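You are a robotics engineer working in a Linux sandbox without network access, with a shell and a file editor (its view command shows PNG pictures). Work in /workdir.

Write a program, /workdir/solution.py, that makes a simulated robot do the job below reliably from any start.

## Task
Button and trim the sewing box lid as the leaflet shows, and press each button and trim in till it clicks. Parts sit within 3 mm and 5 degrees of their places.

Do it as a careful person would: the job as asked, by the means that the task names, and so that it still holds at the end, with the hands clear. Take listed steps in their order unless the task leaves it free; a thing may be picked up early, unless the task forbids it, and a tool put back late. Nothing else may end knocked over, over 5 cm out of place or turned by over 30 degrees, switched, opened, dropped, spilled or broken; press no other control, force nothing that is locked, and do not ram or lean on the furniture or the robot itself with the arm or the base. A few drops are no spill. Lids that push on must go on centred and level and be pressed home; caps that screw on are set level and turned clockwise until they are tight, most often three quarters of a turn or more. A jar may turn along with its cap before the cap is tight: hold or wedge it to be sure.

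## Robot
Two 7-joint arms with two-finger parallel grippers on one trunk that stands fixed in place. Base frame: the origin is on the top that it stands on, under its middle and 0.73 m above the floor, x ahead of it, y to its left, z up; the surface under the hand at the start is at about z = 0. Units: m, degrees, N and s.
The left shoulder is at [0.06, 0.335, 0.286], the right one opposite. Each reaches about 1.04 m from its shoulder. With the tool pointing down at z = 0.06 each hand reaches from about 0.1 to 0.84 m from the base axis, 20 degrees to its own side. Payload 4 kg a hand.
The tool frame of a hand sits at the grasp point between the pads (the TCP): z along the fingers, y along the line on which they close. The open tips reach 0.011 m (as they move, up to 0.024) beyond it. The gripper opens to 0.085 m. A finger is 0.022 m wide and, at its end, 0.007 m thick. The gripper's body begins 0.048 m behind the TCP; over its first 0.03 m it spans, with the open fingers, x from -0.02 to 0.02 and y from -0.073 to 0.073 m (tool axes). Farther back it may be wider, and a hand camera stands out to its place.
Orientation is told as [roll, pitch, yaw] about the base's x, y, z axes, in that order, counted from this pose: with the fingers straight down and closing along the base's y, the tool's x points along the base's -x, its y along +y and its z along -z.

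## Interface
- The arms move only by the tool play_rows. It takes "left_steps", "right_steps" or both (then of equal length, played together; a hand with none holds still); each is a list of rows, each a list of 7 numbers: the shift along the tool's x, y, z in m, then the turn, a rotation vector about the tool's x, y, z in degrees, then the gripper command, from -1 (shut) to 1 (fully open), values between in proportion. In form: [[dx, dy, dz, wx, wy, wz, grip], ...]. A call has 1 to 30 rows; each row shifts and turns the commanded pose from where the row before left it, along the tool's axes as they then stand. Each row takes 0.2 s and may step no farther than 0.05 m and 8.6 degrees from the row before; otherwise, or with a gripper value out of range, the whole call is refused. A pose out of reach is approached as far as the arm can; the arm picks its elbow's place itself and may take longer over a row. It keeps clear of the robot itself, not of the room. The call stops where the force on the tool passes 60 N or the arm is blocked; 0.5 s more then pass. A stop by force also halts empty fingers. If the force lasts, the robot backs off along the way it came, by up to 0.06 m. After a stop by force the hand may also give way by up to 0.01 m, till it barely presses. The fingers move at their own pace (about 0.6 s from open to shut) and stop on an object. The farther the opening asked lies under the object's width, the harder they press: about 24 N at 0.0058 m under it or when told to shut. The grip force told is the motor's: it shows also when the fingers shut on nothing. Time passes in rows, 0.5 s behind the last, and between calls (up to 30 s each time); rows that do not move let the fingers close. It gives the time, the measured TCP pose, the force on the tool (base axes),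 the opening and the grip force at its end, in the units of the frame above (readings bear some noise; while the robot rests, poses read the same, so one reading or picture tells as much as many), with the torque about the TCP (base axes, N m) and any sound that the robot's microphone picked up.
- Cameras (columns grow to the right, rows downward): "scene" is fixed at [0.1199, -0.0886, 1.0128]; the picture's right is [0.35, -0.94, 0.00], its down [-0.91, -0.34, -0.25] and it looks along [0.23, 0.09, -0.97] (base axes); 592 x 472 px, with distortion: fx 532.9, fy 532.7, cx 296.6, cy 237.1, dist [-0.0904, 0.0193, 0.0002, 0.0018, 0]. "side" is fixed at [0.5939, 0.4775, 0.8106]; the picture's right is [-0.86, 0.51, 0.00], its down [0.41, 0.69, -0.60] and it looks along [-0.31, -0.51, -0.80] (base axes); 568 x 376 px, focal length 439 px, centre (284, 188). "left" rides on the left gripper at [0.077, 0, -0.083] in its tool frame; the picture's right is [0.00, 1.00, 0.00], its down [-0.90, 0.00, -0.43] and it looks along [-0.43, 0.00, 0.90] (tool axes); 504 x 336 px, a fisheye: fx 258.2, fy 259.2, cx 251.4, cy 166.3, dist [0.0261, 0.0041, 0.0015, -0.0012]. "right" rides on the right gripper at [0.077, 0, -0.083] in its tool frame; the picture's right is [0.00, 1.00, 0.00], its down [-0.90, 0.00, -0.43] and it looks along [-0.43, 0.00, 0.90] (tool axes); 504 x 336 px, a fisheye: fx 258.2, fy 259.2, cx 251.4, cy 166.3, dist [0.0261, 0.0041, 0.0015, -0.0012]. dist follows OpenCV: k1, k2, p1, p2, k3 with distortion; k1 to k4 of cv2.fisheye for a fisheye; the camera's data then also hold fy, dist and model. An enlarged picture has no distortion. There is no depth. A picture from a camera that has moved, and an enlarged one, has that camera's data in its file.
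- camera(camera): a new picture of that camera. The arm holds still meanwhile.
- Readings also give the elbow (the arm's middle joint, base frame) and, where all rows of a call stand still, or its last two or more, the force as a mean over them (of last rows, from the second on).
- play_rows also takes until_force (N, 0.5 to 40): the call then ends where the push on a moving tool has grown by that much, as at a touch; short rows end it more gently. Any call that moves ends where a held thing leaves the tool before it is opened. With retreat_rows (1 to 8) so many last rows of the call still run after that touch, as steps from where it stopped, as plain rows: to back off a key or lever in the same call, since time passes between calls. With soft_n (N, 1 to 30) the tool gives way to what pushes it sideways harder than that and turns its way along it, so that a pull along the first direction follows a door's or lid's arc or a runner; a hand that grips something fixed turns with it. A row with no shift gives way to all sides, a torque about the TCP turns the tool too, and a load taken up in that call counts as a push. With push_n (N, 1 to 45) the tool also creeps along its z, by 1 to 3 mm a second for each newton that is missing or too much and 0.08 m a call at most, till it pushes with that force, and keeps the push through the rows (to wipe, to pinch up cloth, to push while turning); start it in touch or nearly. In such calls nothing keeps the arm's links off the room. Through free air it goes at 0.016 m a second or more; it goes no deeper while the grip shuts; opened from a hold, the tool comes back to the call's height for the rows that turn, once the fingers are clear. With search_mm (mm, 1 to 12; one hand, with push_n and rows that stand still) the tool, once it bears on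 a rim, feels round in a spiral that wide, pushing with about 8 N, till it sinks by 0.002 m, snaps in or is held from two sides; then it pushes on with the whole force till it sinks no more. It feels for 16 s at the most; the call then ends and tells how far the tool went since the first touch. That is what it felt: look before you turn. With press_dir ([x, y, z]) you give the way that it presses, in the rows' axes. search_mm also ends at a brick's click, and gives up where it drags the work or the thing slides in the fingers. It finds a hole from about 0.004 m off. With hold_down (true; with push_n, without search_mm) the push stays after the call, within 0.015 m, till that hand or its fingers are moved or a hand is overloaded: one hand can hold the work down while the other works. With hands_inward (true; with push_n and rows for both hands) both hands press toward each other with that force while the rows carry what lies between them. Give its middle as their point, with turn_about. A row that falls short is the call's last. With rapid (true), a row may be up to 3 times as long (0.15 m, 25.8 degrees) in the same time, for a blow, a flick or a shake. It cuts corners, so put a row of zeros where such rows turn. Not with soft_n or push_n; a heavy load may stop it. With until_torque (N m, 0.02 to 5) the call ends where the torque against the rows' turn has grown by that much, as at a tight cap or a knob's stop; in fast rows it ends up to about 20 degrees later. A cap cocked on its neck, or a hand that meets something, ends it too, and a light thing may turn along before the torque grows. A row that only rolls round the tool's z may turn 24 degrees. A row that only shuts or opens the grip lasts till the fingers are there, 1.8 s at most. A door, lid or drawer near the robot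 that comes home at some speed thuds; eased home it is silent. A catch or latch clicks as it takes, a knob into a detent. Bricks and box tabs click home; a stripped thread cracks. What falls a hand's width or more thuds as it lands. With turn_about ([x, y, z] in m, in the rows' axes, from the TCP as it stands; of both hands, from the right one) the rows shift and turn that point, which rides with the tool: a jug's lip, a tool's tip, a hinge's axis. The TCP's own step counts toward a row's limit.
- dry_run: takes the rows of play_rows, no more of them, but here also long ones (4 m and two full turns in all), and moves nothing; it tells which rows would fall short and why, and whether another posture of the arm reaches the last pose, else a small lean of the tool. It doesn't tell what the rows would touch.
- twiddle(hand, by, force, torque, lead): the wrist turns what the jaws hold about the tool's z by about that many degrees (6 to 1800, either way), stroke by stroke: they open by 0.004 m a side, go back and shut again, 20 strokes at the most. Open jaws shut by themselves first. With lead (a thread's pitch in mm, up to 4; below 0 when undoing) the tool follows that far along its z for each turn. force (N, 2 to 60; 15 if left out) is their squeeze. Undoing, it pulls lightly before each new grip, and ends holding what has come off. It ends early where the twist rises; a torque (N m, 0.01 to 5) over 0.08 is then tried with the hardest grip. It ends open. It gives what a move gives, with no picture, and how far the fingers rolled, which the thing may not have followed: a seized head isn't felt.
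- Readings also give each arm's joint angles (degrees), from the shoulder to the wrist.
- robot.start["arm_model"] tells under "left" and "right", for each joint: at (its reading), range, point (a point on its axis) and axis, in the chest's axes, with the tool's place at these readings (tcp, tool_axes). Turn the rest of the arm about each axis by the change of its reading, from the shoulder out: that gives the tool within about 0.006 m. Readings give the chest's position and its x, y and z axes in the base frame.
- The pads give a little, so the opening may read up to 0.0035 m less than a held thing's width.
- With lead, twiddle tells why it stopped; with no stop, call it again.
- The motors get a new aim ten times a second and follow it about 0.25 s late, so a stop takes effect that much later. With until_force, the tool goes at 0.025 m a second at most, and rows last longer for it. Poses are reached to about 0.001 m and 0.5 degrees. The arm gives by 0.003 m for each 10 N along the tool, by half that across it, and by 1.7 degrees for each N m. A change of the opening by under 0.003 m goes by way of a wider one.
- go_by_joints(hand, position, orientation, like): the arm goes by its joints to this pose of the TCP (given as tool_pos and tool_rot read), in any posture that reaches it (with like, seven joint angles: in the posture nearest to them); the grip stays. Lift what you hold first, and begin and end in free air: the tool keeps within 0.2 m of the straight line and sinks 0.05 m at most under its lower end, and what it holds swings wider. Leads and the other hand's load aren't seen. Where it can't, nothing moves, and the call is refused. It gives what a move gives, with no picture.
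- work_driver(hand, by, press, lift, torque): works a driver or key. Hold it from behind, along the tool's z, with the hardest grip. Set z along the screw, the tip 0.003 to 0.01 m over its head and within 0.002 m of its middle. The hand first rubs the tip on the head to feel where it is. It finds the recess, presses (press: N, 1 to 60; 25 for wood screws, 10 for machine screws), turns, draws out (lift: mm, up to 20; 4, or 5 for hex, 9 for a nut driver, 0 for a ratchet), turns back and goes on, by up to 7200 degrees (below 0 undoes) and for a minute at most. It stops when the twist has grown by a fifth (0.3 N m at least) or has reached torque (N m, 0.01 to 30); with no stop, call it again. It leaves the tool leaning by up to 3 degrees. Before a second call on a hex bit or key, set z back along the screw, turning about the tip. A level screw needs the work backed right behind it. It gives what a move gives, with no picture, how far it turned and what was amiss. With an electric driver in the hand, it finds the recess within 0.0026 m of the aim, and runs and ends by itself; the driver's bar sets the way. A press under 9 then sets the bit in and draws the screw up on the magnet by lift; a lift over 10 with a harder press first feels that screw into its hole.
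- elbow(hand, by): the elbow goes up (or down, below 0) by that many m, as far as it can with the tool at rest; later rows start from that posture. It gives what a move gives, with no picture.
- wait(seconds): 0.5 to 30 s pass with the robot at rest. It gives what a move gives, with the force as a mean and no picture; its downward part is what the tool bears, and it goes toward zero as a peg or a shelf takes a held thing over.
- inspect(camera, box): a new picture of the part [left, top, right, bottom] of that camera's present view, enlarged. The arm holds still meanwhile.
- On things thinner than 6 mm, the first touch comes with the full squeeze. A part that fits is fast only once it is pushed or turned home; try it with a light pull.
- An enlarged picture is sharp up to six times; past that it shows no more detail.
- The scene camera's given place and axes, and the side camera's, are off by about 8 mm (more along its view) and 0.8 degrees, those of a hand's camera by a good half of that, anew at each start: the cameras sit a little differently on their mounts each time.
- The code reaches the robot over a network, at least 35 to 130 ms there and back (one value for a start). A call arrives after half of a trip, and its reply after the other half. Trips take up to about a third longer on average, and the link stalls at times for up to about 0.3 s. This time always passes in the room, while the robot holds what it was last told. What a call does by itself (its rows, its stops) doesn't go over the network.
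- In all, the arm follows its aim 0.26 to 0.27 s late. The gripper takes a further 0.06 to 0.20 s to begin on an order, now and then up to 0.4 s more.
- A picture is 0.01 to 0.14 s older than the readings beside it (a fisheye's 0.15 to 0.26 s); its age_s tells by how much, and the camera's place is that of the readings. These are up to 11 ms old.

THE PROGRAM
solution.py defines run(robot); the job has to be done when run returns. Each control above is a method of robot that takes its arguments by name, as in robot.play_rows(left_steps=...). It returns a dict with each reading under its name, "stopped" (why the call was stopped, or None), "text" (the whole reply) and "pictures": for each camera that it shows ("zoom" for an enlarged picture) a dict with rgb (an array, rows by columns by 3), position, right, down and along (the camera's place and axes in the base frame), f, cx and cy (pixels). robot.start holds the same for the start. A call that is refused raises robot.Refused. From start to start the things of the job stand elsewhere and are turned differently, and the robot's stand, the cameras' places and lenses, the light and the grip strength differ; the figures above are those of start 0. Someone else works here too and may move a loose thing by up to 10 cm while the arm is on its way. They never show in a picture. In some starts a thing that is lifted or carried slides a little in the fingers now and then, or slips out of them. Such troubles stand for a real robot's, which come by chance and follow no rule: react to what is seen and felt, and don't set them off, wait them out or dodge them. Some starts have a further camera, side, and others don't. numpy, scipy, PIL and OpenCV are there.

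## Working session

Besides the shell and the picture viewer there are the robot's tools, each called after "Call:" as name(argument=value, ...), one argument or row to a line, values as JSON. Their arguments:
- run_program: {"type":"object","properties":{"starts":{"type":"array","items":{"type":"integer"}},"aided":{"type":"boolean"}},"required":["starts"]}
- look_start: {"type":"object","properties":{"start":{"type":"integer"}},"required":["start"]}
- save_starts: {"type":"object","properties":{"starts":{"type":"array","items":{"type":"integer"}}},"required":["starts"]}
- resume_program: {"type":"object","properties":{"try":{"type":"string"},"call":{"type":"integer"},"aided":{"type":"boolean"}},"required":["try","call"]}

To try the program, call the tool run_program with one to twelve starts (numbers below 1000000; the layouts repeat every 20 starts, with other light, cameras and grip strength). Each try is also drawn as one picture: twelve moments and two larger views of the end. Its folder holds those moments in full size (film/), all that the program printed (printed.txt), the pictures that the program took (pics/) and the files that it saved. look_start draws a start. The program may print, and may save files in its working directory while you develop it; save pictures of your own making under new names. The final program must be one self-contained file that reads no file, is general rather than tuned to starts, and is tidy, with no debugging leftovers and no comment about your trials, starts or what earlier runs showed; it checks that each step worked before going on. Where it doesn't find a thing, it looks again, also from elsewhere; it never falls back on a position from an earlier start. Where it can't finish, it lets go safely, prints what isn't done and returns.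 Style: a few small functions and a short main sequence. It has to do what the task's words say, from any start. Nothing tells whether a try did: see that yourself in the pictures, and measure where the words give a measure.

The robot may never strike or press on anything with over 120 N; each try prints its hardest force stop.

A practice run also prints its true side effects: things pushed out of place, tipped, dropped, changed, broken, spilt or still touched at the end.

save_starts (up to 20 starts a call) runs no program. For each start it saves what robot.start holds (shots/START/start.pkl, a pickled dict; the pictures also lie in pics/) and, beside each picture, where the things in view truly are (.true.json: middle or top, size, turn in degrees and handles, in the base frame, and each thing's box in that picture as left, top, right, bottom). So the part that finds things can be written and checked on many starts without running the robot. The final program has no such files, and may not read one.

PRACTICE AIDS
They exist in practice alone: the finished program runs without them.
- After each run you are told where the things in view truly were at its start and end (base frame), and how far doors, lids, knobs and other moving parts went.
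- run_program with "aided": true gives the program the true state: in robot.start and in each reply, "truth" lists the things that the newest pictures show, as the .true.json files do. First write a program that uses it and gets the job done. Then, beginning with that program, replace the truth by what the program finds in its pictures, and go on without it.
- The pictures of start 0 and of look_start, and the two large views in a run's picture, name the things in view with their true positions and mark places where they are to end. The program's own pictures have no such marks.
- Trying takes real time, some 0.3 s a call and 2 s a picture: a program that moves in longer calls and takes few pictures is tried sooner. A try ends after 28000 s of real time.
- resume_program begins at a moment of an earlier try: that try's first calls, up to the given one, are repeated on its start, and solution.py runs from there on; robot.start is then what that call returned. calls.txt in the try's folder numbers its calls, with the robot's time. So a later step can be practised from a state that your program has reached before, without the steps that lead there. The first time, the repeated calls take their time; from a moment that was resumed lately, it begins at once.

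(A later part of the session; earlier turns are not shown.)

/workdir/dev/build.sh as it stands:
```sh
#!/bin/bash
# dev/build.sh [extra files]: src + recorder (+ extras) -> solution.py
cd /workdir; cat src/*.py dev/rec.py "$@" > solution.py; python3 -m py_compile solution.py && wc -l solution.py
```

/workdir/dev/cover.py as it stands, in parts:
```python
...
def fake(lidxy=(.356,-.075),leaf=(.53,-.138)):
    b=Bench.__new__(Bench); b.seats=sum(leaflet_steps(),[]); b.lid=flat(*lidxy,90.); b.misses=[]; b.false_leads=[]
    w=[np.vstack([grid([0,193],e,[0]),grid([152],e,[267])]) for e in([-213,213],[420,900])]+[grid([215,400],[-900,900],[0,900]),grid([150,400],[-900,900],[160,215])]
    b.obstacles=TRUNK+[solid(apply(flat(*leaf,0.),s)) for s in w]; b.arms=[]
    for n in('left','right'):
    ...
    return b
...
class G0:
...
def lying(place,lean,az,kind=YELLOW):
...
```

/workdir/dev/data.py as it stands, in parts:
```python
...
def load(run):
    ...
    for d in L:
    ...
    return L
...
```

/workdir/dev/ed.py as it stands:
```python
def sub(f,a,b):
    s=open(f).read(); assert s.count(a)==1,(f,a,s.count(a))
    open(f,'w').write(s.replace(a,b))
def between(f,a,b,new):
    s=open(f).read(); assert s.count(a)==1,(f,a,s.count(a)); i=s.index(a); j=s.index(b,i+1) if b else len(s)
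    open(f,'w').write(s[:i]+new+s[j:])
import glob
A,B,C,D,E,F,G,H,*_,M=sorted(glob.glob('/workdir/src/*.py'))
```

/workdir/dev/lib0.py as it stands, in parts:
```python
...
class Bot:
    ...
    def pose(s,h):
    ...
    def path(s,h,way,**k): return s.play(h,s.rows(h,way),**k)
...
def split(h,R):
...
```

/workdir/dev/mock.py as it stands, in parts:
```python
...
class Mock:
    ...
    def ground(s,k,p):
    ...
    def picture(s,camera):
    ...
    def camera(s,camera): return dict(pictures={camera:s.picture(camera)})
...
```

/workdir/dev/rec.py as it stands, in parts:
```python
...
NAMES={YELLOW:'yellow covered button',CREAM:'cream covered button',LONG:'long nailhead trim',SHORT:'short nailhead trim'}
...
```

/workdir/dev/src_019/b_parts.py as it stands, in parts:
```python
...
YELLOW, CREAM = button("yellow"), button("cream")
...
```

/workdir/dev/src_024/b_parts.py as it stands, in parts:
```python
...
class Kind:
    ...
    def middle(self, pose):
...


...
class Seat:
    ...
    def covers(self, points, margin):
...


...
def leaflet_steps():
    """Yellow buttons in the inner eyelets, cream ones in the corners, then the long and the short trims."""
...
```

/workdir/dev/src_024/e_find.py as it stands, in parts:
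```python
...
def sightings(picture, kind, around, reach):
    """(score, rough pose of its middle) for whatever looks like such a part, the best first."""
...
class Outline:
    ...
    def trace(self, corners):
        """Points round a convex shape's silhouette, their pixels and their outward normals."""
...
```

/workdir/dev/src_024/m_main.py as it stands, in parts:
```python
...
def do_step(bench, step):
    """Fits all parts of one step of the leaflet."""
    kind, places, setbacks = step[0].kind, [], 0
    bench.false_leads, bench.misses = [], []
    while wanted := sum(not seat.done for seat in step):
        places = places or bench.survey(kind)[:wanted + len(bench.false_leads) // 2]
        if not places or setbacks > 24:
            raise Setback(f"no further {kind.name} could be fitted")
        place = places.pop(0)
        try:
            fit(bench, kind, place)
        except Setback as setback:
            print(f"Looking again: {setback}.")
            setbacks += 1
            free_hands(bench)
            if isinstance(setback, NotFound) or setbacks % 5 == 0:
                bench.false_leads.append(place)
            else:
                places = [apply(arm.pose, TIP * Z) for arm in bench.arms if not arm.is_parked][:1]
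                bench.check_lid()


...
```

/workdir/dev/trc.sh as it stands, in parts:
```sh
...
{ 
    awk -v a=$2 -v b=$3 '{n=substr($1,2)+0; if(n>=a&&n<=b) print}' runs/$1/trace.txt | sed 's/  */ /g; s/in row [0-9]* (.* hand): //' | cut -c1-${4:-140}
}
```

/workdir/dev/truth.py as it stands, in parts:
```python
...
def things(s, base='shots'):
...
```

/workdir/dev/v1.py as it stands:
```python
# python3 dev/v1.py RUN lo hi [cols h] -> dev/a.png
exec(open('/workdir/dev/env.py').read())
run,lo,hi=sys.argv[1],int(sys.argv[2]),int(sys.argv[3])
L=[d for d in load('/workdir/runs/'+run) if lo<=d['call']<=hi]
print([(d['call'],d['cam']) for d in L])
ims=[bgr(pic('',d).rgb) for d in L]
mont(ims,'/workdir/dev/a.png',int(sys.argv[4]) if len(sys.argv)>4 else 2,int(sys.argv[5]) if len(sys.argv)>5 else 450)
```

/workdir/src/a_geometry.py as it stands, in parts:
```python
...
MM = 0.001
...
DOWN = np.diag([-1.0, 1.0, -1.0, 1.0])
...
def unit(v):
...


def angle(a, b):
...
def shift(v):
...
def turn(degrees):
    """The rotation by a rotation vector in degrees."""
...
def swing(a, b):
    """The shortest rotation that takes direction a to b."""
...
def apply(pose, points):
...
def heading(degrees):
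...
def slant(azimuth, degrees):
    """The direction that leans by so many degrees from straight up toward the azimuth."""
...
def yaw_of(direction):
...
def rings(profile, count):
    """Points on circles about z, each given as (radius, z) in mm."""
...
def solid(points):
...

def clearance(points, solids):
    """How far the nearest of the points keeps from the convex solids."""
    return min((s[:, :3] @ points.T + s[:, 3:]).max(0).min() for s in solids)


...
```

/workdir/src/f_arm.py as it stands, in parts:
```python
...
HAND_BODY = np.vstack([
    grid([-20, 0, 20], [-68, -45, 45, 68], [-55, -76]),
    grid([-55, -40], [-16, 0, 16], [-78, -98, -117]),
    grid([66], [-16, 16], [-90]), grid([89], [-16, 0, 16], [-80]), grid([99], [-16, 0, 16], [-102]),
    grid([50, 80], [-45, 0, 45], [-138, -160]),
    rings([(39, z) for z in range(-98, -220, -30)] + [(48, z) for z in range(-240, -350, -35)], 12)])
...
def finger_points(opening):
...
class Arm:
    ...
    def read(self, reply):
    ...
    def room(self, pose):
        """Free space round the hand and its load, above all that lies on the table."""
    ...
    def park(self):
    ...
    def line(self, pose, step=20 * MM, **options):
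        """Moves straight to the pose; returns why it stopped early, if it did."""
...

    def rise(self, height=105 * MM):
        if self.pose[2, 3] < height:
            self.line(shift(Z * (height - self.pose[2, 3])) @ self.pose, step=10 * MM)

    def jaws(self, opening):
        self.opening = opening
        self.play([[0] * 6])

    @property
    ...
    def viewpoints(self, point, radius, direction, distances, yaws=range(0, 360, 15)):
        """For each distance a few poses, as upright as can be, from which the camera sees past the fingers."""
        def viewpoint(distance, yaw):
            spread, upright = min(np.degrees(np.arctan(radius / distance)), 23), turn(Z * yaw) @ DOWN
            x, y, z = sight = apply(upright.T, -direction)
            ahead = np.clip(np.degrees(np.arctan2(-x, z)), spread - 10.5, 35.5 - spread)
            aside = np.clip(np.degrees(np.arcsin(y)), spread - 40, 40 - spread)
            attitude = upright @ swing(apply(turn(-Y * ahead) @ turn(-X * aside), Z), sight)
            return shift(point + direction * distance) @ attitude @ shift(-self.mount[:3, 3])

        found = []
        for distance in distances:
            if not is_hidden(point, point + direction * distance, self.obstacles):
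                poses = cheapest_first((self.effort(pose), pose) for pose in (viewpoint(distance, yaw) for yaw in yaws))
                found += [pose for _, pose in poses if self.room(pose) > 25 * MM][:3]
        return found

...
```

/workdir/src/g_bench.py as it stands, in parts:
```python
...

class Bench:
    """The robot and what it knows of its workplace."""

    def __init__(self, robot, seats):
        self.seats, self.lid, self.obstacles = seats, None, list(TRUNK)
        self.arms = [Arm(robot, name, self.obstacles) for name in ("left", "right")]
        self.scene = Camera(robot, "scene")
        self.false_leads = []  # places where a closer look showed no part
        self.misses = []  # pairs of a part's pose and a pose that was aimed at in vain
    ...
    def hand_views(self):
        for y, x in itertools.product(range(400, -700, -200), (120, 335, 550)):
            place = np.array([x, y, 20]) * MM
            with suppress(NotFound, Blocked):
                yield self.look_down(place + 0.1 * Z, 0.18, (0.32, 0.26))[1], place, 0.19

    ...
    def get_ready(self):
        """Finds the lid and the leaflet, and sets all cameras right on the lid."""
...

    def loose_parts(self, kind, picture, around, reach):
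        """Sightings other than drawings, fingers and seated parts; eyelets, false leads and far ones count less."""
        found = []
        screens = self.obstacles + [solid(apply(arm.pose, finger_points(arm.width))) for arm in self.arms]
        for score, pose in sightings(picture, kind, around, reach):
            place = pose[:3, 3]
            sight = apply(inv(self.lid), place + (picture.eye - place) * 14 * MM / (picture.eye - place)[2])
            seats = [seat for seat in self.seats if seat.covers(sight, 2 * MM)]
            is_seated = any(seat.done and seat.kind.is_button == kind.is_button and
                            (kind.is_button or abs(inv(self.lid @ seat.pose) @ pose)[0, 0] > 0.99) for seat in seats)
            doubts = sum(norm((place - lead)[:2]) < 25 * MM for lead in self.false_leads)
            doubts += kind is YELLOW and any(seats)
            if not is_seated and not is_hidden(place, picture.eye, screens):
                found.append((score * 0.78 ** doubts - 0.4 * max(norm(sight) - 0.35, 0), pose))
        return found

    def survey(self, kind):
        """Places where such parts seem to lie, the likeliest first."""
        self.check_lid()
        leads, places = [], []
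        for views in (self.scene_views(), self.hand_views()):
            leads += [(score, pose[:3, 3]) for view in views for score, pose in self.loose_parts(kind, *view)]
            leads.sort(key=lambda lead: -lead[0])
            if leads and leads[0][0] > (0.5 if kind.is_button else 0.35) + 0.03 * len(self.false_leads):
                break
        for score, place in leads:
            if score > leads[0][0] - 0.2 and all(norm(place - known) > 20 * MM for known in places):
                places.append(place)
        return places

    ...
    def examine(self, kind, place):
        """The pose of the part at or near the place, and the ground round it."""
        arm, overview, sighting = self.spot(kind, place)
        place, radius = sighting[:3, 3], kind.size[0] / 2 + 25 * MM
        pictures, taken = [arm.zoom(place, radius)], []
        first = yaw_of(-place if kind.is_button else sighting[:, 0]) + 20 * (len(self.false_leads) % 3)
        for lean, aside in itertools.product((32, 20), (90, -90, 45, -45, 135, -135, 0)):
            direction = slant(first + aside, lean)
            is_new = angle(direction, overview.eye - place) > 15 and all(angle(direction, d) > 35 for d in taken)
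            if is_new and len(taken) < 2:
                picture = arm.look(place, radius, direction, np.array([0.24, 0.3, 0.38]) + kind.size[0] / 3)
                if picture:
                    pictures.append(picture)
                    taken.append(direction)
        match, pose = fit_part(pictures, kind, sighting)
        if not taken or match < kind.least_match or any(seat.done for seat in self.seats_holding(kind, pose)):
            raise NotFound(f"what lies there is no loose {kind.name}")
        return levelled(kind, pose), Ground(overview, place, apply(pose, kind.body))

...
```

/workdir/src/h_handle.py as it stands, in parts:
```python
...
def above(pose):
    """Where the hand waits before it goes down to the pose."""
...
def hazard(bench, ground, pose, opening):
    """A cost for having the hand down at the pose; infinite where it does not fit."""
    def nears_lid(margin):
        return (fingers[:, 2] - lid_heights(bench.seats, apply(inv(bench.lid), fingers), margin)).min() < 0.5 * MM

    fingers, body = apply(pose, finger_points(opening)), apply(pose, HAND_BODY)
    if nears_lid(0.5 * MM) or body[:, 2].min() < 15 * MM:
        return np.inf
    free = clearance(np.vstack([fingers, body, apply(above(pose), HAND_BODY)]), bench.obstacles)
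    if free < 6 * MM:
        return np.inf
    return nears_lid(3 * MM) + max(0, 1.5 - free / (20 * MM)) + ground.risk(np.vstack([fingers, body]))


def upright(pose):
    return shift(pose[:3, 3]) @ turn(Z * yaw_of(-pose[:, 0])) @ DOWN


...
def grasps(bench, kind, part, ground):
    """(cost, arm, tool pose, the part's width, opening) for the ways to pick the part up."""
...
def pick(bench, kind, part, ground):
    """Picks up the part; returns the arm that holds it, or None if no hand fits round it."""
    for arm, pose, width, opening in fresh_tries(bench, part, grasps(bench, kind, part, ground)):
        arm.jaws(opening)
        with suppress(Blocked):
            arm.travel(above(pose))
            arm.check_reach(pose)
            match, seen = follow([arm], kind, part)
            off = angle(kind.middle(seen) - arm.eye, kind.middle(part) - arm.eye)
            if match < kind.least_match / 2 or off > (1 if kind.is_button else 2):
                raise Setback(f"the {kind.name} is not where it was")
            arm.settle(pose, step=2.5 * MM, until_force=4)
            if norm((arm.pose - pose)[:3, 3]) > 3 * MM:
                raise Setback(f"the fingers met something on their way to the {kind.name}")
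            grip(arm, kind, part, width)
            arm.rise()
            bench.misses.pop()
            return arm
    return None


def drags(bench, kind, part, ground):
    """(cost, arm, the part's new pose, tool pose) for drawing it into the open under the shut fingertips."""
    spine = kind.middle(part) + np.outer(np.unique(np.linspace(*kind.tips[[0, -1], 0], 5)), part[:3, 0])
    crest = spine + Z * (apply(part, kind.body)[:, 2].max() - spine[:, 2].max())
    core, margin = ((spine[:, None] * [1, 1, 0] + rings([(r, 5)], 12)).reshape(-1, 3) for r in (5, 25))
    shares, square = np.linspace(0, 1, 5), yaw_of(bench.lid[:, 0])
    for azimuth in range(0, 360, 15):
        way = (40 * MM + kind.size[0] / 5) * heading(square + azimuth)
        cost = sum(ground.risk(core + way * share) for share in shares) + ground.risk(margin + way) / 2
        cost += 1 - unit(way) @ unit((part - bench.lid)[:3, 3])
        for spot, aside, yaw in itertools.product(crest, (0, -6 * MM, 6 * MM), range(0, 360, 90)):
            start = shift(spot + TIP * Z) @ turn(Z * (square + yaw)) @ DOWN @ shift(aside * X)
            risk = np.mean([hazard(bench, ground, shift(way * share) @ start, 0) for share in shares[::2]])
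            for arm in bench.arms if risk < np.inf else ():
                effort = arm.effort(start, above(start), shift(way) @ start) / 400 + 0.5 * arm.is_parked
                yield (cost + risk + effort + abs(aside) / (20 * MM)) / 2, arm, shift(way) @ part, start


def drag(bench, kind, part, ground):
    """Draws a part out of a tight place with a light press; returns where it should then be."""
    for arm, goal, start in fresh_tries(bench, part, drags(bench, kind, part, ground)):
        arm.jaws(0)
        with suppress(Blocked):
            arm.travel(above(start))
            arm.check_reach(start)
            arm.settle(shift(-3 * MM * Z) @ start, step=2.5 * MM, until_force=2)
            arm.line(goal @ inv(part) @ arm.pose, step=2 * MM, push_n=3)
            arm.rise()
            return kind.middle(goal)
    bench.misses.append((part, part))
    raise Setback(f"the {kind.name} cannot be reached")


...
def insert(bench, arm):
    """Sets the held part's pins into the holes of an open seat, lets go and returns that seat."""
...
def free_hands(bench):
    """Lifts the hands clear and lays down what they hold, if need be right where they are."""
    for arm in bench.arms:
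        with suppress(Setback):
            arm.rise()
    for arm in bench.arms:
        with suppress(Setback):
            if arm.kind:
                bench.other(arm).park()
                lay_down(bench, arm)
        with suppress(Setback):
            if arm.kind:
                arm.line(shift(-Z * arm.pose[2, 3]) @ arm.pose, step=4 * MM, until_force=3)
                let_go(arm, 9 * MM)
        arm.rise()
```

```bash
cd /workdir; python3 - <<'E'
exec(open('dev/ed.py').read())
between(H,"    free = clearance(np.vstack([fingers, body","def upright",'''    free = min(clearance(fingers, bench.obstacles) + 5 * MM,
               clearance(np.vstack([body, apply(above(pose), HAND_BODY)]), bench.obstacles))
    if free < 6 * MM:
        return np.inf
    return nears_lid(3 * MM) + max(0, 20 * MM / free - 0.6) + ground.risk(np.vstack([fingers, body]))


''')
between(H,"def drags(","def drag(",'''def touches(spots, yaw, azimuth):
    """(cost, tool pose) for setting the shut fingertips on a spot, upright or leaning toward the azimuth."""
    for lean, roll, aside in itertools.product((0, 20, 40), range(0, 360, 90), (0, -6, 6)):
        attitude = swing(Z, slant(azimuth, lean)) @ turn(Z * (roll + (azimuth if lean else yaw))) @ DOWN
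        points = apply(attitude, finger_points(0))
        lowest = points[points[:, 2] < points[:, 2].min() + 0.5 * MM]
        if np.ptp(lowest @ attitude[:3, 0]) >= abs(aside) * MM:
            for spot in spots:
                yield lean / 40 + abs(aside) / 20, shift(spot - lowest.mean(0)) @ attitude @ shift(aside * MM * X)


def drags(bench, kind, part, ground):
    """(cost, arm, tool pose, way) for drawing the part into the open under the fingertips."""
    spine = kind.middle(part) + np.outer(np.unique(np.linspace(*kind.tips[[0, -1], 0], 5)), part[:3, 0])
    crest = spine + Z * (apply(part, kind.body)[:, 2].max() - spine[:, 2].max())
    core, margin = ((spine[:, None] * [1, 1, 0] + rings([(r, 5)], 12)).reshape(-1, 3) for r in (5, 25))
    shares, square = np.linspace(0, 1, 5), yaw_of(bench.lid[:, 0])
    for azimuth in square + np.arange(0, 360, 15):
        way = (40 * MM + kind.size[0] / 5) * heading(azimuth)
        cost = sum(ground.risk(core + way * share) for share in shares) + ground.risk(margin + way) / 2
        cost += 1 - unit(way) @ unit((part - bench.lid)[:3, 3]) * (norm((part - bench.lid)[:3, 3]) < 0.2)
        cost += max(0, 4 - clearance(np.vstack([spine, spine + 0.15 * Z]) + way, bench.obstacles) / (15 * MM))
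        for strain, start in touches(crest, square, azimuth):
            risk = np.mean([hazard(bench, ground, shift(way * share) @ start, 0) for share in shares[::2]])
            for arm in bench.arms if risk < np.inf else ():
                effort = arm.effort(start, above(start), shift(way) @ start) / 400 + 0.5 * arm.is_parked
                yield (cost + strain + risk + effort) / 2, arm, shift(way) @ part, start


''')
sub(H,'''"""(cost, arm, tool pose, way) for drawing the part into the open under the fingertips."""''','''"""(cost, arm, the part's new pose, tool pose) for drawing it into the open under the fingertips."""''')
sub(H,"step=2 * MM, push_n=3)\n            arm.rise()","step=2 * MM, push_n=3, press_dir=(-start[2, :3]).tolist())\n            arm.rise()")
sub(G,"(90, -90, 45, -45, 135, -135, 0)","(90, -90, 45, -45, 135, -135, 0, 180)")
E
time OMP_NUM_THREADS=1 timeout 570 python3 dev/cover.py
```

```text
18 views
       -600  -500  -420  -362  -300  -260  -200  -140   -90   -62   -30     0    85   110   150   220   270
 -40      .  X---  X-XX    F2  -d--     .     .     .     .     .     #     #     .     .     .     .     F
   0      .     .  -XX-F2XXXX  XXX-     .     .     .     .     .     #     #     .     .     .     .     .
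  40      .     .     .     #     #  -dd-     .     .     .     .     #     #     .     .     .     .  -XX-
  65      .     .     .     #     #  -dd-     .     .     .     .  -d--     F     .     .     .     .  -XX-
  90      .     .  --X-     #     #     .     .     .     .     .     .     .     .     .     .     .     .
 130      .     .     .     .     .     .     .     .     .     .     .     .     .     .     .     .  --d-
 170      .     .     .     .  --dd     .     .     .     .     .     .     .     .     .     .     .     .
 505      .     .     .     .     .     .     .     .     .     .     .     .     .     .     .     .     .
 522      .     .     .     .  --d-  -dd-  --d-     .  -dd-  -d--     .     .     .     .     .     .     .
 550      .     .     .  -dd-     #     #     #     #     #     #     #     #  -d--     .     .     .     .
 620      .     .     . 2XX-X     #     #     #     #     #     #     #     # 2XXXX     .     .     . 2XXX-
 690  2-d--     2  -d-- 2XXXX     #     #     #     #     #     #     #     # 1XXXX 2XXX- 2--d-  -Xd- 2XXXX
 730  2-X-- 2-X-- 2XXXX 1XXXXF0XXXXF0XXXXF0XXXXF0XXXXF0XXXXF0XXXXF0XXXXF0XXXXF1XXXXF2XXXXF2-XX- 2XXXX 1XXXX
real	2m26.815s
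user	4m44.794s
sys	0m0.154s
```

```bash
cd /workdir; cat > /tmp/a.py <<'E'
__name__='x'
exec(open('/workdir/dev/cover.py').read())
b=fake()
for xy in((690,110),(620,85),(65,270),(90,-420)):
  part=lying(np.array([*xy,20])*MM,58,30.)
  D=list(drags(b,YELLOW,part,G0())); print(xy,len(D),len(list(grasps(b,YELLOW,part,G0()))))
  crest=YELLOW.middle(part)[None]*[1,1,0]+.021*Z
  R=[]
  for az in range(0,360,15):
    for c,s in touches(crest,90.,az):
        f=clearance(apply(s,finger_points(0)),b.obstacles); bd=clearance(apply(s,HAND_BODY),b.obstacles); ab=clearance(apply(above(s),HAND_BODY),b.obstacles)
        R.append((min(f+.005,bd,ab)*1000,az,angle(s[:3,2],-Z),f*1000,bd*1000,ab*1000,min(a.effort(s,above(s)) for a in b.arms)))
  print(np.array(sorted(R)[::-1][:3]))
E
OMP_NUM_THREADS=1 python3 /tmp/a.py
```

```text
(690, 110) 0 0
[[ -5.2  165.    40.    23.5    0.08  -5.2   88.52]
 [ -5.72 165.    40.    17.7   -5.72  -3.65  88.54]
 [ -6.08 135.    40.    16.09   3.12  -6.08  96.76]]
(620, 85) 0 0
[[  3.33  90.    40.    -0.82   3.33  11.   149.58]
 [  1.25 105.    40.    -3.21   1.25  21.52 149.77]
 [  0.82  90.    40.    -0.82   0.82   5.   150.36]]
(65, 270) 0 0
[[  4.43 270.    40.    -0.57   4.51  22.48 129.02]
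 [  4.43 270.    40.    -0.57   4.51  22.48 129.02]
 [  4.3  270.    40.    -0.7    5.54  23.51 127.85]]
(90, -420) 190 0
[[ 30.07 285.    40.    25.92  30.07  48.67  90.4 ]
 [ 30.07 285.    40.    25.92  30.07  48.67  89.92]
 [ 30.07 285.    40.    25.92  30.07  48.67  89.84]]
```

```bash
cd /workdir; grep -h "stop:" runs/0[12]*/trace.txt | sed 's/.*stop: //; s/|.*//; s/in row [0-9]*/in row N/; s/left\|right/H/' | cut -c1-28 | sort | uniq -c; python3 - <<'E'
exec(open('dev/ed.py').read())
between(F,"    def rise(","    def jaws",'''    def rise(self, height=105 * MM):
        """Lifts the hand straight up, or slanting back along the fingers where something hangs over it."""
        lift = height - self.pose[2, 3]
        if lift > 0:
            poses = [shift(way / way[2] * lift) @ self.pose for way in (Z, Z - self.pose[:3, 2])]
            self.line(max(poses, key=lambda pose: min(self.room(pose), 10 * MM)), step=10 * MM)

''')
sub(G,"            with suppress(NotFound, Blocked):\n                yield","            with suppress(Setback):\n                yield")
sub(G,"            with suppress(Blocked):\n                arm.park()","            with suppress(Setback):\n                arm.park()")
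sub(M,"            setbacks += 1\n","            setbacks += 9 if isinstance(setback, Bumped) else 1\n")
sub(H,"itertools.product((0, 20, 40), range(0, 360, 90), (0, -6, 6))","itertools.product((0, 20, 35, 50), range(0, 360, 90), (0, -6, 6))")
E
dev/build.sh; OMP_NUM_THREADS=1 python3 dev/mock.py 115 & OMP_NUM_THREADS=1 python3 dev/mock.py 1; wait; awk '$1>=170 && $1<=215 {printf "%s:%s:%s ", $1,$2,substr($4,1,4)}' runs/024_start111/calls.txt
```

```text
      8 (H hand): the held thing lef
     39 None 
    873 in row N (H hand): force as 
     11 in row N (H hand): it sank a
     13 in row N (H hand): the held 
1482 solution.py
1 12 seated 433 calls 26 s | All buttons and trims are pressed home. 
115 12 seated 365 calls 28 s | All buttons and trims are pressed home. 
170:318.4:play 171:319.5:play 172:322.0:play 173:324.4:go_b 174:325.6:wait 175:325.7:insp 176:328.4:play 177:329.6:play 178:333.5:play 179:334.6:play 180:336.6:play 181:337.9:play 182:339.2:play 183:340.5:play 184:341.8:play 185:346.0:play 186:347.3:play 187:348.9:play 188:351.7:go_b 189:352.9:wait 190:353.0:insp 191:356.9:go_b 192:357.0:insp 193:357.6:insp 194:358.0:insp 195:362.6:go_b 196:363.7:wait 197:363.8:insp 198:365.9:go_b 199:367.1:wait 200:367.2:insp 201:369.1:go_b 202:370.3:wait 203:370.5:insp 204:373.4:go_b 205:379.0:go_b 206:380.1:wait 207:380.3:insp 208:385.9:go_b 209:390.2:go_b 210:391.4:wait 211:391.5:insp 212:393.5:go_b 213:394.6:wait 214:394.8:insp 215:397.9:go_b 
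```

```bash
cd /workdir; cat > dev/one.py <<'E'


# ---- development: on resume, mark truly seated parts and do only the first unfinished step
def main(r):
    steps=leaflet_steps(); b=Bench(r,sum(steps,[]))
    for a in b.arms: a.opening=a.width; a.rise()
    b.get_ready(); T=r.camera(camera='scene')['truth']
    for s in b.seats: s.done=any(t['name']==NAMES[s.kind] and norm(apply(b.lid,s.pose[:3,3])-t['centre'])<.003 for t in T)
    do_step(b,[st for st in steps if not all(s.done for s in st)][0]); b.park(); print('step done')
E
dev/build.sh dev/one.py; awk '$1>=452 && $1<=490 {printf "%s:%s:%s ", $1,$2,substr($4,1,4)}' runs/024_start118/calls.txt
```

```text
1491 solution.py
452:855.6:go_b 453:856.6:wait 454:856.8:insp 455:860.0:go_b 456:860.1:insp 457:861.7:insp 458:863.1:insp 459:867.1:go_b 460:868.2:wait 461:868.3:insp 462:869.5:go_b 463:870.5:wait 464:870.6:insp 465:873.4:go_b 466:874.5:wait 467:874.5:insp 468:877.0:go_b 469:877.1:insp 470:878.6:insp 471:880.2:insp 472:889.3:go_b 473:890.4:wait 474:890.5:insp 475:892.9:go_b 476:894.0:wait 477:894.1:insp 478:896.5:go_b 479:897.5:wait 480:897.6:insp 481:900.7:go_b 482:906.2:go_b 483:907.3:wait 484:907.4:insp 485:913.3:go_b 486:917.5:go_b 487:918.6:wait 488:918.7:insp 489:921.0:go_b 490:922.1:wait 
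```

Call:
resume_program(
  try="024_start115",
  call=116,
  aided=true,
)

```text
start 115: the program ran to its end; ended at 716 s after 280 calls; force stops 0; side effects: none; picture: runs/026_start115/film.png
truly, at the start (base frame, m): tufted sewing box lid middle [0.356, -0.075, 0.019], turned -90.0 degrees; cream covered button middle [0.433, 0.25, 0.014], turned 43.0 degrees; yellow covered button middle [0.488, -0.054, 0.014], turned 56.0 degrees; cream covered button middle [0.496, -0.103, 0.014], turned -75.0 degrees; cream covered button middle [0.127, -0.028, 0.014], turned -3.0 degrees; yellow covered button middle [0.62, 0.117, 0.014], turned -162.0 degrees; cream covered button middle [0.507, 0.181, 0.014], turned 46.0 degrees; yellow covered button middle [0.128, 0.108, 0.014], turned 157.0 degrees; yellow covered button middle [0.485, 0.009, 0.014], turned -24.0 degrees; long nailhead trim middle [0.373, -0.252, 0.017], turned 0.0 degrees; long nailhead trim middle [0.374, -0.332, 0.017], turned 0.0 degrees; short nailhead trim middle [0.374, -0.292, 0.017], turned -90.0 degrees; short nailhead trim middle [0.374, -0.372, 0.017], turned -90.0 degrees; button block middle [0.356, 0.135, 0.01], turned -90.0 degrees; trim rest middle [0.374, -0.312, 0.008], turned -90.0 degrees; tufted lid leaflet middle [0.631, -0.138, 0.133], turned -90.0 degrees
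truly, at the end (base frame, m): tufted sewing box lid middle [0.356, -0.075, 0.019], turned -90.0 degrees; cream covered button middle [0.433, 0.25, 0.014], turned 43.0 degrees; yellow covered button middle [0.398, -0.075, 0.028], turned 61.0 degrees; cream covered button middle [0.496, -0.103, 0.014], turned -75.0 degrees; cream covered button middle [0.127, -0.028, 0.014], turned -3.0 degrees; yellow covered button middle [0.356, -0.11, 0.028], turned 37.0 degrees; cream covered button middle [0.507, 0.181, 0.014], turned 46.0 degrees; yellow covered button middle [0.356, -0.04, 0.028], turned 148.0 degrees; yellow covered button middle [0.314, -0.075, 0.028], turned -31.0 degrees; long nailhead trim middle [0.373, -0.252, 0.017], turned 0.0 degrees; long nailhead trim middle [0.374, -0.332, 0.017], turned 0.0 degrees; short nailhead trim middle [0.374, -0.292, 0.017], turned -90.0 degrees; short nailhead trim middle [0.374, -0.372, 0.017], turned -90.0 degrees; blue remnant middle [0.31, -0.51, 0.013], its own corners [[0.208, -0.428, 0.005], [0.234, -0.591, 0.001], [0.364, -0.601, 0.001], [0.371, -0.431, 0.001]], 38% lying open; side stretcher middle [0.331, 0.565, 0.012], turned -90.0 degrees; short footstool rail middle [0.406, 0.58, 0.01], turned -90.0 degrees
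Looking again: there is no yellow button at that place.
Looking again: there is no yellow button at that place.
step done
```

Call:
resume_program(
  try="024_start111",
  call=191,
  aided=true,
)

```text
start 111: the program ran to its end; ended at 1202 s after 475 calls; force stops 0; side effects: none; picture: runs/027_start111/film.png
truly, at the start (base frame, m): tufted sewing box lid middle [0.356, -0.175, 0.019], turned -90.0 degrees; cream covered button middle [0.131, -0.006, 0.014], turned -60.0 degrees; yellow covered button middle [0.49, -0.001, 0.014], turned 113.0 degrees; cream covered button middle [0.215, -0.039, 0.014], turned 33.0 degrees; cream covered button middle [0.393, 0.174, 0.014], turned -40.0 degrees; yellow covered button middle [0.181, -0.084, 0.014], turned 106.0 degrees; cream covered button middle [0.492, -0.099, 0.014], turned 111.0 degrees; yellow covered button middle [0.578, 0.118, 0.014], turned -135.0 degrees; yellow covered button middle [0.214, -0.201, 0.014], turned 30.0 degrees; long nailhead trim middle [0.351, -0.339, 0.017], turned 4.0 degrees; long nailhead trim middle [0.356, -0.419, 0.017], turned 4.0 degrees; short nailhead trim middle [0.353, -0.379, 0.017], turned -86.0 degrees; short nailhead trim middle [0.358, -0.459, 0.017], turned -86.0 degrees; tufted lid leaflet middle [0.621, -0.166, 0.133], turned -91.0 degrees; trim rest middle [0.355, -0.399, 0.008], turned -86.0 degrees; red remnant middle [0.506, -0.609, 0.013], its own corners [[0.442, -0.546, 0.001], [0.417, -0.666, 0.003], [0.566, -0.694, 0.001], [0.598, -0.535, 0.009]], 39% lying open
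truly, at the end (base frame, m): tufted sewing box lid middle [0.356, -0.175, 0.019], turned -90.0 degrees; cream covered button middle [0.131, -0.006, 0.014], turned -60.0 degrees; yellow covered button middle [0.356, -0.14, 0.028], turned 109.0 degrees; cream covered button middle [0.215, -0.039, 0.014], turned 33.0 degrees; cream covered button middle [0.393, 0.174, 0.014], turned -40.0 degrees; yellow covered button middle [0.314, -0.175, 0.028], turned 107.0 degrees; cream covered button middle [0.492, -0.099, 0.014], turned 111.0 degrees; yellow covered button middle [0.398, -0.175, 0.028], turned -15.0 degrees; yellow covered button middle [0.356, -0.21, 0.028], turned 32.0 degrees; long nailhead trim middle [0.351, -0.339, 0.017], turned 4.0 degrees; long nailhead trim middle [0.356, -0.419, 0.017], turned 4.0 degrees; short nailhead trim middle [0.353, -0.379, 0.017], turned -86.0 degrees; short nailhead trim middle [0.358, -0.459, 0.017], turned -86.0 degrees; brass toe cup middle [0.337, 0.579, 0.009], turned -90.0 degrees; blue remnant middle [0.31, -0.61, 0.013], its own corners [[0.208, -0.528, 0.005], [0.234, -0.69, 0.001], [0.364, -0.7, 0.001], [0.371, -0.531, 0.001]], 38% lying open; brass toe cup middle [0.331, 0.636, 0.009], turned -90.0 degrees
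Looking again: what lies there is no loose yellow button.
Looking again: what lies there is no loose yellow button.
Looking again: the fingers did not get the yellow button.
Looking again: the fingers did not get the yellow button.
Looking again: the fingers did not get the yellow button.
step done
```

```bash
cd /workdir; grep -v -E "measure_lid|sees_hole|push_in|force as|insert" runs/026_start115/trace.txt | cut -c1-170 | tail -32; echo; grep -v -E "measure_lid|sees_hole|push_in|insert" runs/027_start111/trace.txt | cut -c1-170 | head -50
```

```text
[12 225s] seek_leaflet [array([-471.2,  179.5]), array([75.5, 89.5])]
[53 301s] survey yellow button [[486, 9], [489, -53], [677, 124]]
[64 316s] fit_part yellow button n3 match 0.53 [485.4   9.6  13.4] tilt 0.8 err [ 0.4  0.6 -0.6] true tilt 0
[69 329s] follow match 0.51 moved(tool) [ 0.1  0.6 -2.4] by 19.1 [485.1   9.2  15.8] tilt 19.1 err [0.1 0.2 1.8] true tilt 0
[73 339s] pick left w 21.2 lean in hand 0 at [-0.2 -0.  24.9] [486.1   9.2 105.1] lean 0 yaw 135
[89 366s] press_home DONE yellow button snap
[101 385s] fit_part yellow button n3 match 0.55 [487.5 -53.4  13.3] tilt 1.8 err [-0.5  0.6 -0.7] true tilt 0
[106 396s] follow match 0.51 moved(tool) [ 0.   0.  -2.4] by 17.5 [487.7 -53.5  15.7] tilt 17.5 err [-0.3  0.5  1.7] true tilt 0
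[111 408s] pick right w 20.9 lean in hand 0 at [ 0.4 -0.  24.7] [487.3 -53.4 104.9] lean 0 yaw -135
[125 432s] press_home DONE yellow button snap
[129 440s] examine SETBACK there is no yellow button at that place
[137 452s] survey yellow button [[677, 124]]
[140 458s] examine SETBACK there is no yellow button at that place
[205 562s] survey yellow button [[681, 130]]
[214 574s] fit_part yellow button n2 match 0.49 [689.3 128.1   7. ] tilt 55.2 err [ 1.3  0.1 -1. ] true tilt 57
[214 574s] pick None
[221 601s] drag SETBACK way [-42.8  11.5   0. ] lid-frame [11.5 42.8  0. ]
[233 618s] fit_part yellow button n3 match 0.54 [662.4 132.   13.6] tilt 179.3 err [ 0.4 -0.  -0.4] true tilt 180
[240 632s] follow match 0.42 moved(tool) [ 1.4  0.2 -3.5] by 7.5 [660.7 132.8  16.9] tilt 172.5 err [-1.3  0.8  2.9] true tilt 180
[243 641s] pick left w 4.0 lean in hand 130 at [-11.2  -0.   28.7] [649.1 140.3 106.6] lean 50 yaw 150
[254 663s] follow match 0.06 moved(tool) [-3.7  1.1  1.8] by 15.3 [390.6 -14.9 225.6] tilt 84.3 err [ 0.6 -3.9  0.6] true tilt 85
[262 682s] hand_over right w 21.7 at [ 0.3  0.  25.1]
[279 712s] press_home DONE yellow button snap
[280 716s] END cpu 33.011051936

[11 366s] seek_leaflet [array([-460.7,  178.8]), array([52.5, 88.8])]
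[106 539s] survey yellow button [[554, 55]]
[118 559s] fit_part yellow button n3 match 0.15 [554.   52.9  12.7] tilt 153.9 err [-0.  -0.1 -1.3] true tilt 155
[118 559s] examine SETBACK what lies there is no loose yellow button
[183 673s] survey yellow button [[554, 54], [321, 572]]
[195 690s] fit_part yellow button n3 match 0.12 [553.1  53.9  15.7] tilt 144.0 err [-0.9  0.9  1.7] true tilt 155
[195 690s] examine SETBACK what lies there is no loose yellow button
[260 801s] survey yellow button [[321, 572], [554, 55]]
[272 819s] fit_part yellow button n3 match 0.37 [331.  579.2  17.4] tilt 178.9 err [-223.   526.2    3.4] true tilt 155
[277 829s] follow match 0.40 moved(tool) [ 0.7 -0.5  0.9] by 4.7 [331.  578.5  16.5] tilt 175.3 err [-223.   525.5    2.5] true tilt 155
[280 837s] pick SETBACK the fingers did not get the yellow button
[298 867s] fit_part yellow button n3 match 0.35 [331.1 579.4  17.1] tilt 177.8 err [-222.9  526.4    3.1] true tilt 155
[303 879s] follow match 0.36 moved(tool) [0.1 0.6 1.2] by 7.8 [330.7 578.7  15.9] tilt 172.2 err [-223.3  525.7    1.9] true tilt 155
[306 887s] pick SETBACK the fingers did not get the yellow button
[323 913s] fit_part yellow button n3 match 0.36 [331.2 579.1  17.1] tilt 179.2 err [-222.8  526.1    3.1] true tilt 155
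[327 926s]     left stop: in row 24 (left hand): force as wa | heard None [331.6 579.1  41.3] F [0.3, -0.1, 0.8] w 0.0001
[329 934s] drag SETBACK way [44.3  0.   0. ] lid-frame [ -0.  -44.3   0. ]
[343 950s] fit_part yellow button n3 match 0.35 [337.  579.1  17. ] tilt 178.8 err [-217.   526.1    3. ] true tilt 155
[348 966s] follow match 0.43 moved(tool) [ 1.3  0.  -2.8] by 4.9 [338.1 579.9  19.9] tilt 175.1 err [-215.9  526.9    5.9] true tilt 155
[352 975s] pick SETBACK the fingers did not get the yellow button
[418 1086s] survey yellow button [[554, 55], [321, -243], [252, -431], [394, -244], [399, -106], [312, -105], [399, -181]]
[430 1107s] fit_part yellow button n3 match 0.18 [554.2  52.8  13. ] tilt 155.2 err [ 0.2 -0.2 -1. ] true tilt 155
[435 1117s] follow match 0.50 moved(tool) [ 1.6 -0.3 -2.3] by 6.7 [553.9  54.9  14.8] tilt 148.5 err [-0.1  1.9  0.8] true tilt 155
[441 1131s] pick left w 4.0 lean in hand 170 at [-8.1 -0.  28. ] [555.4  75.7 104.7] lean 15 yaw -91
[452 1150s] follow match 0.14 moved(tool) [ 0.3  1.1 -1.4] by 3.8 [397.8  -2.4 219.4] tilt 87.4 err [-0.2 -0.4 -0.6] true tilt 90
[459 1169s] hand_over right w 20.8 at [ 0.4  0.  25.1]
[472 1196s]     right stop: in row 19 (right hand): force as w | heard snap [ 399.  -174.2   64.9] F [0.9, 0.3, 0.2] w 0.0001
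[474 1198s] press_home DONE yellow button snap
[475 1202s] END cpu 48.463069566
```

```bash
cd /workdir; python3 dev/v1.py 027_start111 108 118 4 250; cp dev/a.png /tmp/1.png; python3 dev/v1.py 027_start111 262 272 4 250; python3 - <<'E'
import cv2,numpy as np,pickle,glob,json,collections
cv2.imwrite('/workdir/dev/a.png',np.vstack([cv2.imread('/tmp/1.png'),cv2.imread('/workdir/dev/a.png')]))
L=pickle.load(open('/workdir/dev/sb.pkl','rb')); D={}
for d in L:
    for t in d['truth']:
        r=np.array(t['centre'][:2])-d['lid'][:2,3]
        if t['name'] not in D or np.hypot(*r)<D[t['name']][0]: D[t['name']]=(round(float(np.hypot(*r)),2),t['size'])
print(sorted(D.items(),key=lambda kv:kv[1][0])[5:])
E
```

```text
[(110, 'left'), (112, 'left'), (115, 'left'), (118, 'left')]
[(264, 'left'), (266, 'left'), (269, 'left'), (272, 'left')]Traceback (most recent call last):
  File "<stdin>", line 7, in <module>
KeyError: 'size'
```

View /workdir/dev/a.png

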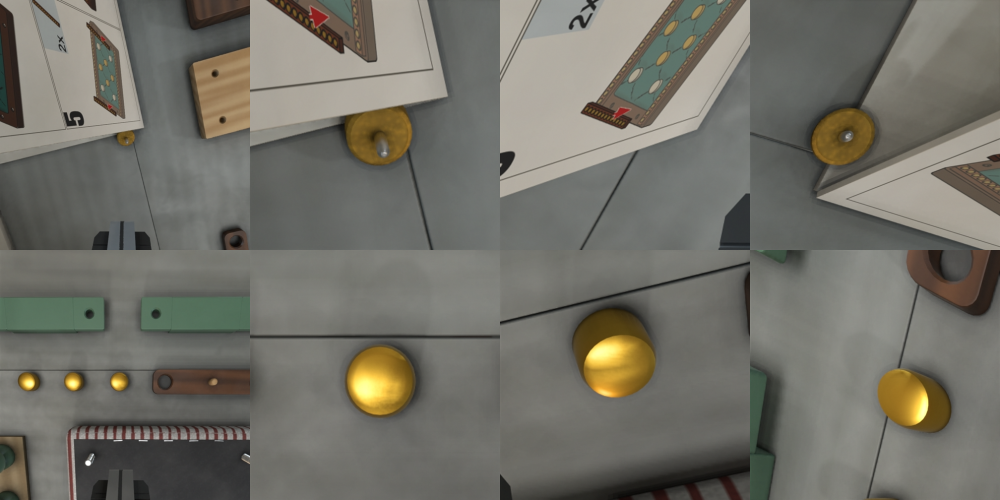

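```bash
cd /workdir; python3 - <<'E'
import cv2,numpy as np,pickle,glob,json,collections
L=pickle.load(open('/workdir/dev/sb.pkl','rb')); D={}
for d in L:
    for t in d['truth']:
        if 'centre' not in t: continue
        r=np.array(t['centre'][:2])-d['lid'][:2,3]
        if t['name'] not in D or np.hypot(*r)<D[t['name']][0]: D[t['name']]=(round(float(np.hypot(*r)),2),[int(v*1000) for v in t.get('size',[])])
print(sorted(D.items(),key=lambda kv:kv[1][0])[5:])
E
python3 - <<'E'
import sys; sys.path.insert(0,'/workdir/dev'); import truth as TR, numpy as np
R=[]
for L in range(20):
    T=TR.things(L); c=np.array([t for t in T if 'box lid' in t['name']][0]['centre'][:2])
    R.append(max(np.linalg.norm(np.array(t['centre'][:2])-c) for t in T if 'covered button' in t['name'] or 'nailhead' in t['name']))
print(np.round(R,2))
E
```

```text
[('button block', (0.19, [86, 210, 20])), ('trim rest', (0.22, [150, 90, 16])), ('tufted lid leaflet', (0.24, [420, 193, 265])), ('long footstool rail', (0.4, [218, 34, 20])), ('cross stretcher', (0.4, [212, 24, 11])), ('blue remnant', (0.43, [])), ('side stretcher', (0.44, [144, 30, 23])), ('red remnant', (0.45, [])), ('short footstool rail', (0.64, [148, 34, 20])), ('footstool leaflet', (0.65, [420, 193, 265])), ('striped footstool top', (0.7, [250, 180, 69])), ('brass toe cup', (0.74, [23, 23, 18]))]
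[0.36 0.34 0.29 0.31 0.33 0.29 0.36 0.33 0.33 0.33 0.33 0.37 0.34 0.34
 0.34 0.33 0.38 0.34 0.34 0.37]
```

```bash
cd /workdir; python3 - <<'E'
exec(open('dev/ed.py').read())
between(A,"def clearance(",None,'''def clearances(points, solids):
    """How far each of the points keeps from the convex solids."""
    return np.min([(s[:, :3] @ points.T + s[:, 3:]).max(0) for s in solids], 0)


def clearance(points, solids):
    return clearances(points, solids).min()


def is_hidden(point, eye, solids, margin):
    """Whether the line of sight, which widens to the margin at the eye, meets one of the solids."""
    return any(clearances(np.linspace(point, eye, 100), solids) < margin * np.sqrt(np.linspace(0, 1, 100)))


''')
sub(F,"point + direction * distance, self.obstacles)","point + direction * distance, self.obstacles, 25 * MM)")
between(G,"    def loose_parts","    def survey",'''    def loose_parts(self, kind, picture, around, reach):
        """Sightings other than drawings, fingers and seated parts; eyelets, false leads and far ones count less."""
        found = []
        screens = self.obstacles + [solid(apply(arm.pose, finger_points(arm.width))) for arm in self.arms]
        for score, pose in sightings(picture, kind, around, reach):
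            place = pose[:3, 3]
            sight = apply(inv(self.lid), place + (picture.eye - place) * 14 * MM / (picture.eye - place)[2])
            seats = [seat for seat in self.seats if seat.covers(sight, 2 * MM)]
            is_seated = any(seat.done and seat.kind.is_button == kind.is_button and
                            (kind.is_button or abs(inv(self.lid @ seat.pose) @ pose)[0, 0] > 0.99) for seat in seats)
            doubts = sum(norm((place - lead)[:2]) < 25 * MM for lead in self.false_leads)
            doubts += kind is YELLOW and any(seats)
            if norm(sight) < WORKPLACE and not is_seated and not is_hidden(place, picture.eye, screens, 8 * MM):
                found.append((score * 0.78 ** doubts - 0.4 * max(norm(sight) - 0.35, 0), pose))
        return found

''')
sub(G,"class Bench:",'''WORKPLACE = 0.62  # what lies farther from the lid belongs to other jobs


class Bench:''')
import glob,re,numpy as np
num=lambda s:np.array([float(v) for v in re.findall(r'-?\d+\.?\d*',s)])
for f in sorted(glob.glob('/workdir/runs/0[12]*/trace.txt')):
    for l in open(f):
        if 'fit_part' in l and ' err ' in l:
            m=float(l.split('match ')[1].split()[0]); e=np.linalg.norm(num(l.split('err ')[1].split(']')[0])); tr='trim' in l
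            if e>8 and m>(.045 if tr else .12): print(f.split('/')[-2],l.strip()[:140])
E
```

```text
010_start7 [230 360s] fit_part yellow button n3 match 0.30 [370.9 184.6   5.7] tilt 44.4 err [-2.1 -7.4 -8.3] true tilt 134
014_start59 [618 1074s] fit_part long trim n3 match 0.05 [ 447.1 -188.2    7.9] tilt 114.5 err [174.1 -13.2 -19.1] true tilt 0
014_start59 [678 1172s] fit_part long trim n3 match 0.05 [ 447.  -163.2    7.7] tilt 114.5 err [174.   11.8 -19.3] true tilt 0
014_start59 [689 1193s] fit_part long trim n3 match 0.05 [ 442.3 -165.    10.4] tilt 173.2 err [169.3  10.  -16.6] true tilt 0
014_start59 [798 1365s] fit_part long trim n3 match 0.05 [ 447.  -182.     8.1] tilt 116.2 err [174.   -7.  -18.9] true tilt 0
014_start59 [918 1568s] fit_part long trim n3 match 0.05 [ 439.1 -163.2    3.9] tilt 64.2 err [166.1  11.8 -23.1] true tilt 0
014_start59 [978 1669s] fit_part long trim n3 match 0.05 [ 446.8 -186.2    8.1] tilt 115.0 err [173.8 -11.2 -18.9] true tilt 0
020_start88 [145 388s] fit_part yellow button n3 match 0.29 [ 177.5 -186.     4.4] tilt 56.0 err [ 5.5 -6.  -3.6] true tilt 57
020_start88 [165 420s] fit_part yellow button n3 match 0.25 [ 173.6 -187.1    3.7] tilt 57.8 err [ 2.6 -7.1 -4.3] true tilt 58
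022_start35 [666 1273s] fit_part long trim n3 match 0.11 [ 392.  -216.6    7.2] tilt 97.2 err [-1.   9.4  0.2] true tilt 90
022_start35 [683 1312s] fit_part long trim n3 match 0.10 [ 350.2 -216.6    6.8] tilt 100.4 err [-0.8  9.4 -0.2] true tilt 90
022_start35 [700 1353s] fit_part long trim n3 match 0.11 [ 390.4 -216.5    6.3] tilt 96.6 err [-0.6  9.5 -0.7] true tilt 90
022_start35 [717 1393s] fit_part long trim n3 match 0.10 [ 411.6 -217.1    6.6] tilt 96.7 err [-0.4  9.9 -0.4] true tilt 90
022_start37 [1071 2004s] fit_part long trim n3 match 0.14 [229.2 -77.7   9.2] tilt 178.6 err [-24.8  -1.7   0.2] true tilt 0
027_start111 [272 819s] fit_part yellow button n3 match 0.37 [331.  579.2  17.4] tilt 178.9 err [-223.   526.2    3.4] true tilt 155
027_start111 [298 867s] fit_part yellow button n3 match 0.35 [331.1 579.4  17.1] tilt 177.8 err [-222.9  526.4    3.1] true tilt 155
027_start111 [323 913s] fit_part yellow button n3 match 0.36 [331.2 579.1  17.1] tilt 179.2 err [-222.8  526.1    3.1] true tilt 155
027_start111 [343 950s] fit_part yellow button n3 match 0.35 [337.  579.1  17. ] tilt 178.8 err [-217.   526.1    3. ] true tilt 155
```

```bash
cd /workdir; grep -h "press_home DONE" runs/0{14,15,19,22}*/trace.txt | sed 's/.*DONE //' | sort | uniq -c; python3 - <<'E'
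import pickle,collections,numpy as np
L=pickle.load(open('/workdir/dev/sb.pkl','rb')); S=set()
for d in L:
    for t in d['truth']:
        if 'nailhead' in t['name'] or 'covered b' in t['name']:
            q=np.linalg.inv(d['lid'])@[*t['centre'],1]
            seats=[(0,-42),(0,42),(-35,0),(35,0),(-70,-42),(-70,42),(70,-42),(70,42),(0,-83),(0,83),(-118,0),(118,0)]
            for i,s in enumerate(seats):
                if d['done'][i] and np.hypot(*(q[:2]*1000-s))<6: S.add((d['run'],i,t['name'][:5],t['centre'][2],tuple(t['foot_top_z']),t['tilt']))
print(collections.Counter(s[2:] for s in S))
E
grep -B9 "DONE long" runs/015_start62/trace.txt | cut -c1-150 | tail -22
```

```text
      1 cream button 
    132 cream button snap
     61 long trim snap
     55 short trim snap
      2 short trim snappopsnap
      1 short trim snappopsnappop
    148 yellow button snap
Counter({('yello', 0.028, (0.014, 0.041), 0): 168, ('cream', 0.028, (0.014, 0.041), 0): 152, ('long ', 0.027, (0.017, 0.036), 0): 69, ('short', 0.027, (0.017, 0.036), 0): 27})
[412 741s] fit_part long trim n3 match 0.14 [ 337.5 -410.5   15.9] tilt 2.6 err [-0.5  0.5 -1.1] true tilt 0
[417 755s] follow match 0.16 moved(tool) [-0.4  0.4  0.2] by 1.9 [ 337.2 -411.1   15.7] tilt 1.8 err [-0.8 -0.1 -1.3] true tilt 0
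[423 768s] pick right w 13.9 lean in hand 0 at [ 0.7 -0.  27.1] [ 335.7 -410.   104.4] lean 0 yaw -172
[426 772s] sees_hole True
[431 782s]     right stop: in row 19 (right hand): force as w | heard snap [ 297.2 -161.6   52.7] F [1.7, -1.0, 1.0] w 0.0139
[431 782s] push_in True off [-0.5 -0.6 -0.4] snap
[433 786s] insert [ 0. 83.] [ 296.5 -162.2   77.6] lean 0 yaw -88
[437 794s]     right stop: in row 20 (right hand): force as w | heard None [294.2 -66.5  60. ] F [0.1, -0.7, 0.5] w 0.0
[441 804s]     right stop: in row 18 (right hand): force as w | heard None [ 301.7 -234.3   60.1] F [0.3, 0.9, 0.9] w 0.0
[443 806s] press_home DONE long trim snap
[454 820s] fit_part long trim n3 match 0.15 [ 325.6 -331.6   15.7] tilt 2.4 err [-0.4  0.4 -1.3] true tilt 0
[459 833s] follow match 0.17 moved(tool) [-0.4 -0.3  0.3] by 2.1 [ 325.2 -331.6   15.4] tilt 2.1 err [-0.8  0.4 -1.6] true tilt 0
[463 843s] pick right w 14.0 lean in hand 0 at [ 0.3  0.  26.2] [ 325.4 -333.2  105.3] lean 0 yaw -172
[466 848s] sees_hole True
[469 856s]     right stop: in row 19 (right hand): force as w | heard snap [ 463.3 -154.3   51.4] F [-2.2, 0.5, 0.5] w 0.014
[469 856s] push_in True off [-0.3  0.3 -0.8] snap
[471 860s] insert [  0. -83.] [ 464.5 -154.    77.3] lean 0 yaw -88
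[475 868s]     right stop: in row 19 (right hand): force as w | heard None [459.4 -63.8  60.2] F [-1.1, 0.0, 1.0] w 0.0
[481 880s]     right stop: in row 19 (right hand): force as w | heard None [ 466.7 -246.5   60. ] F [-0.1, -0.6, 1.1] w 0.0
[483 883s] press_home DONE long trim snap
```

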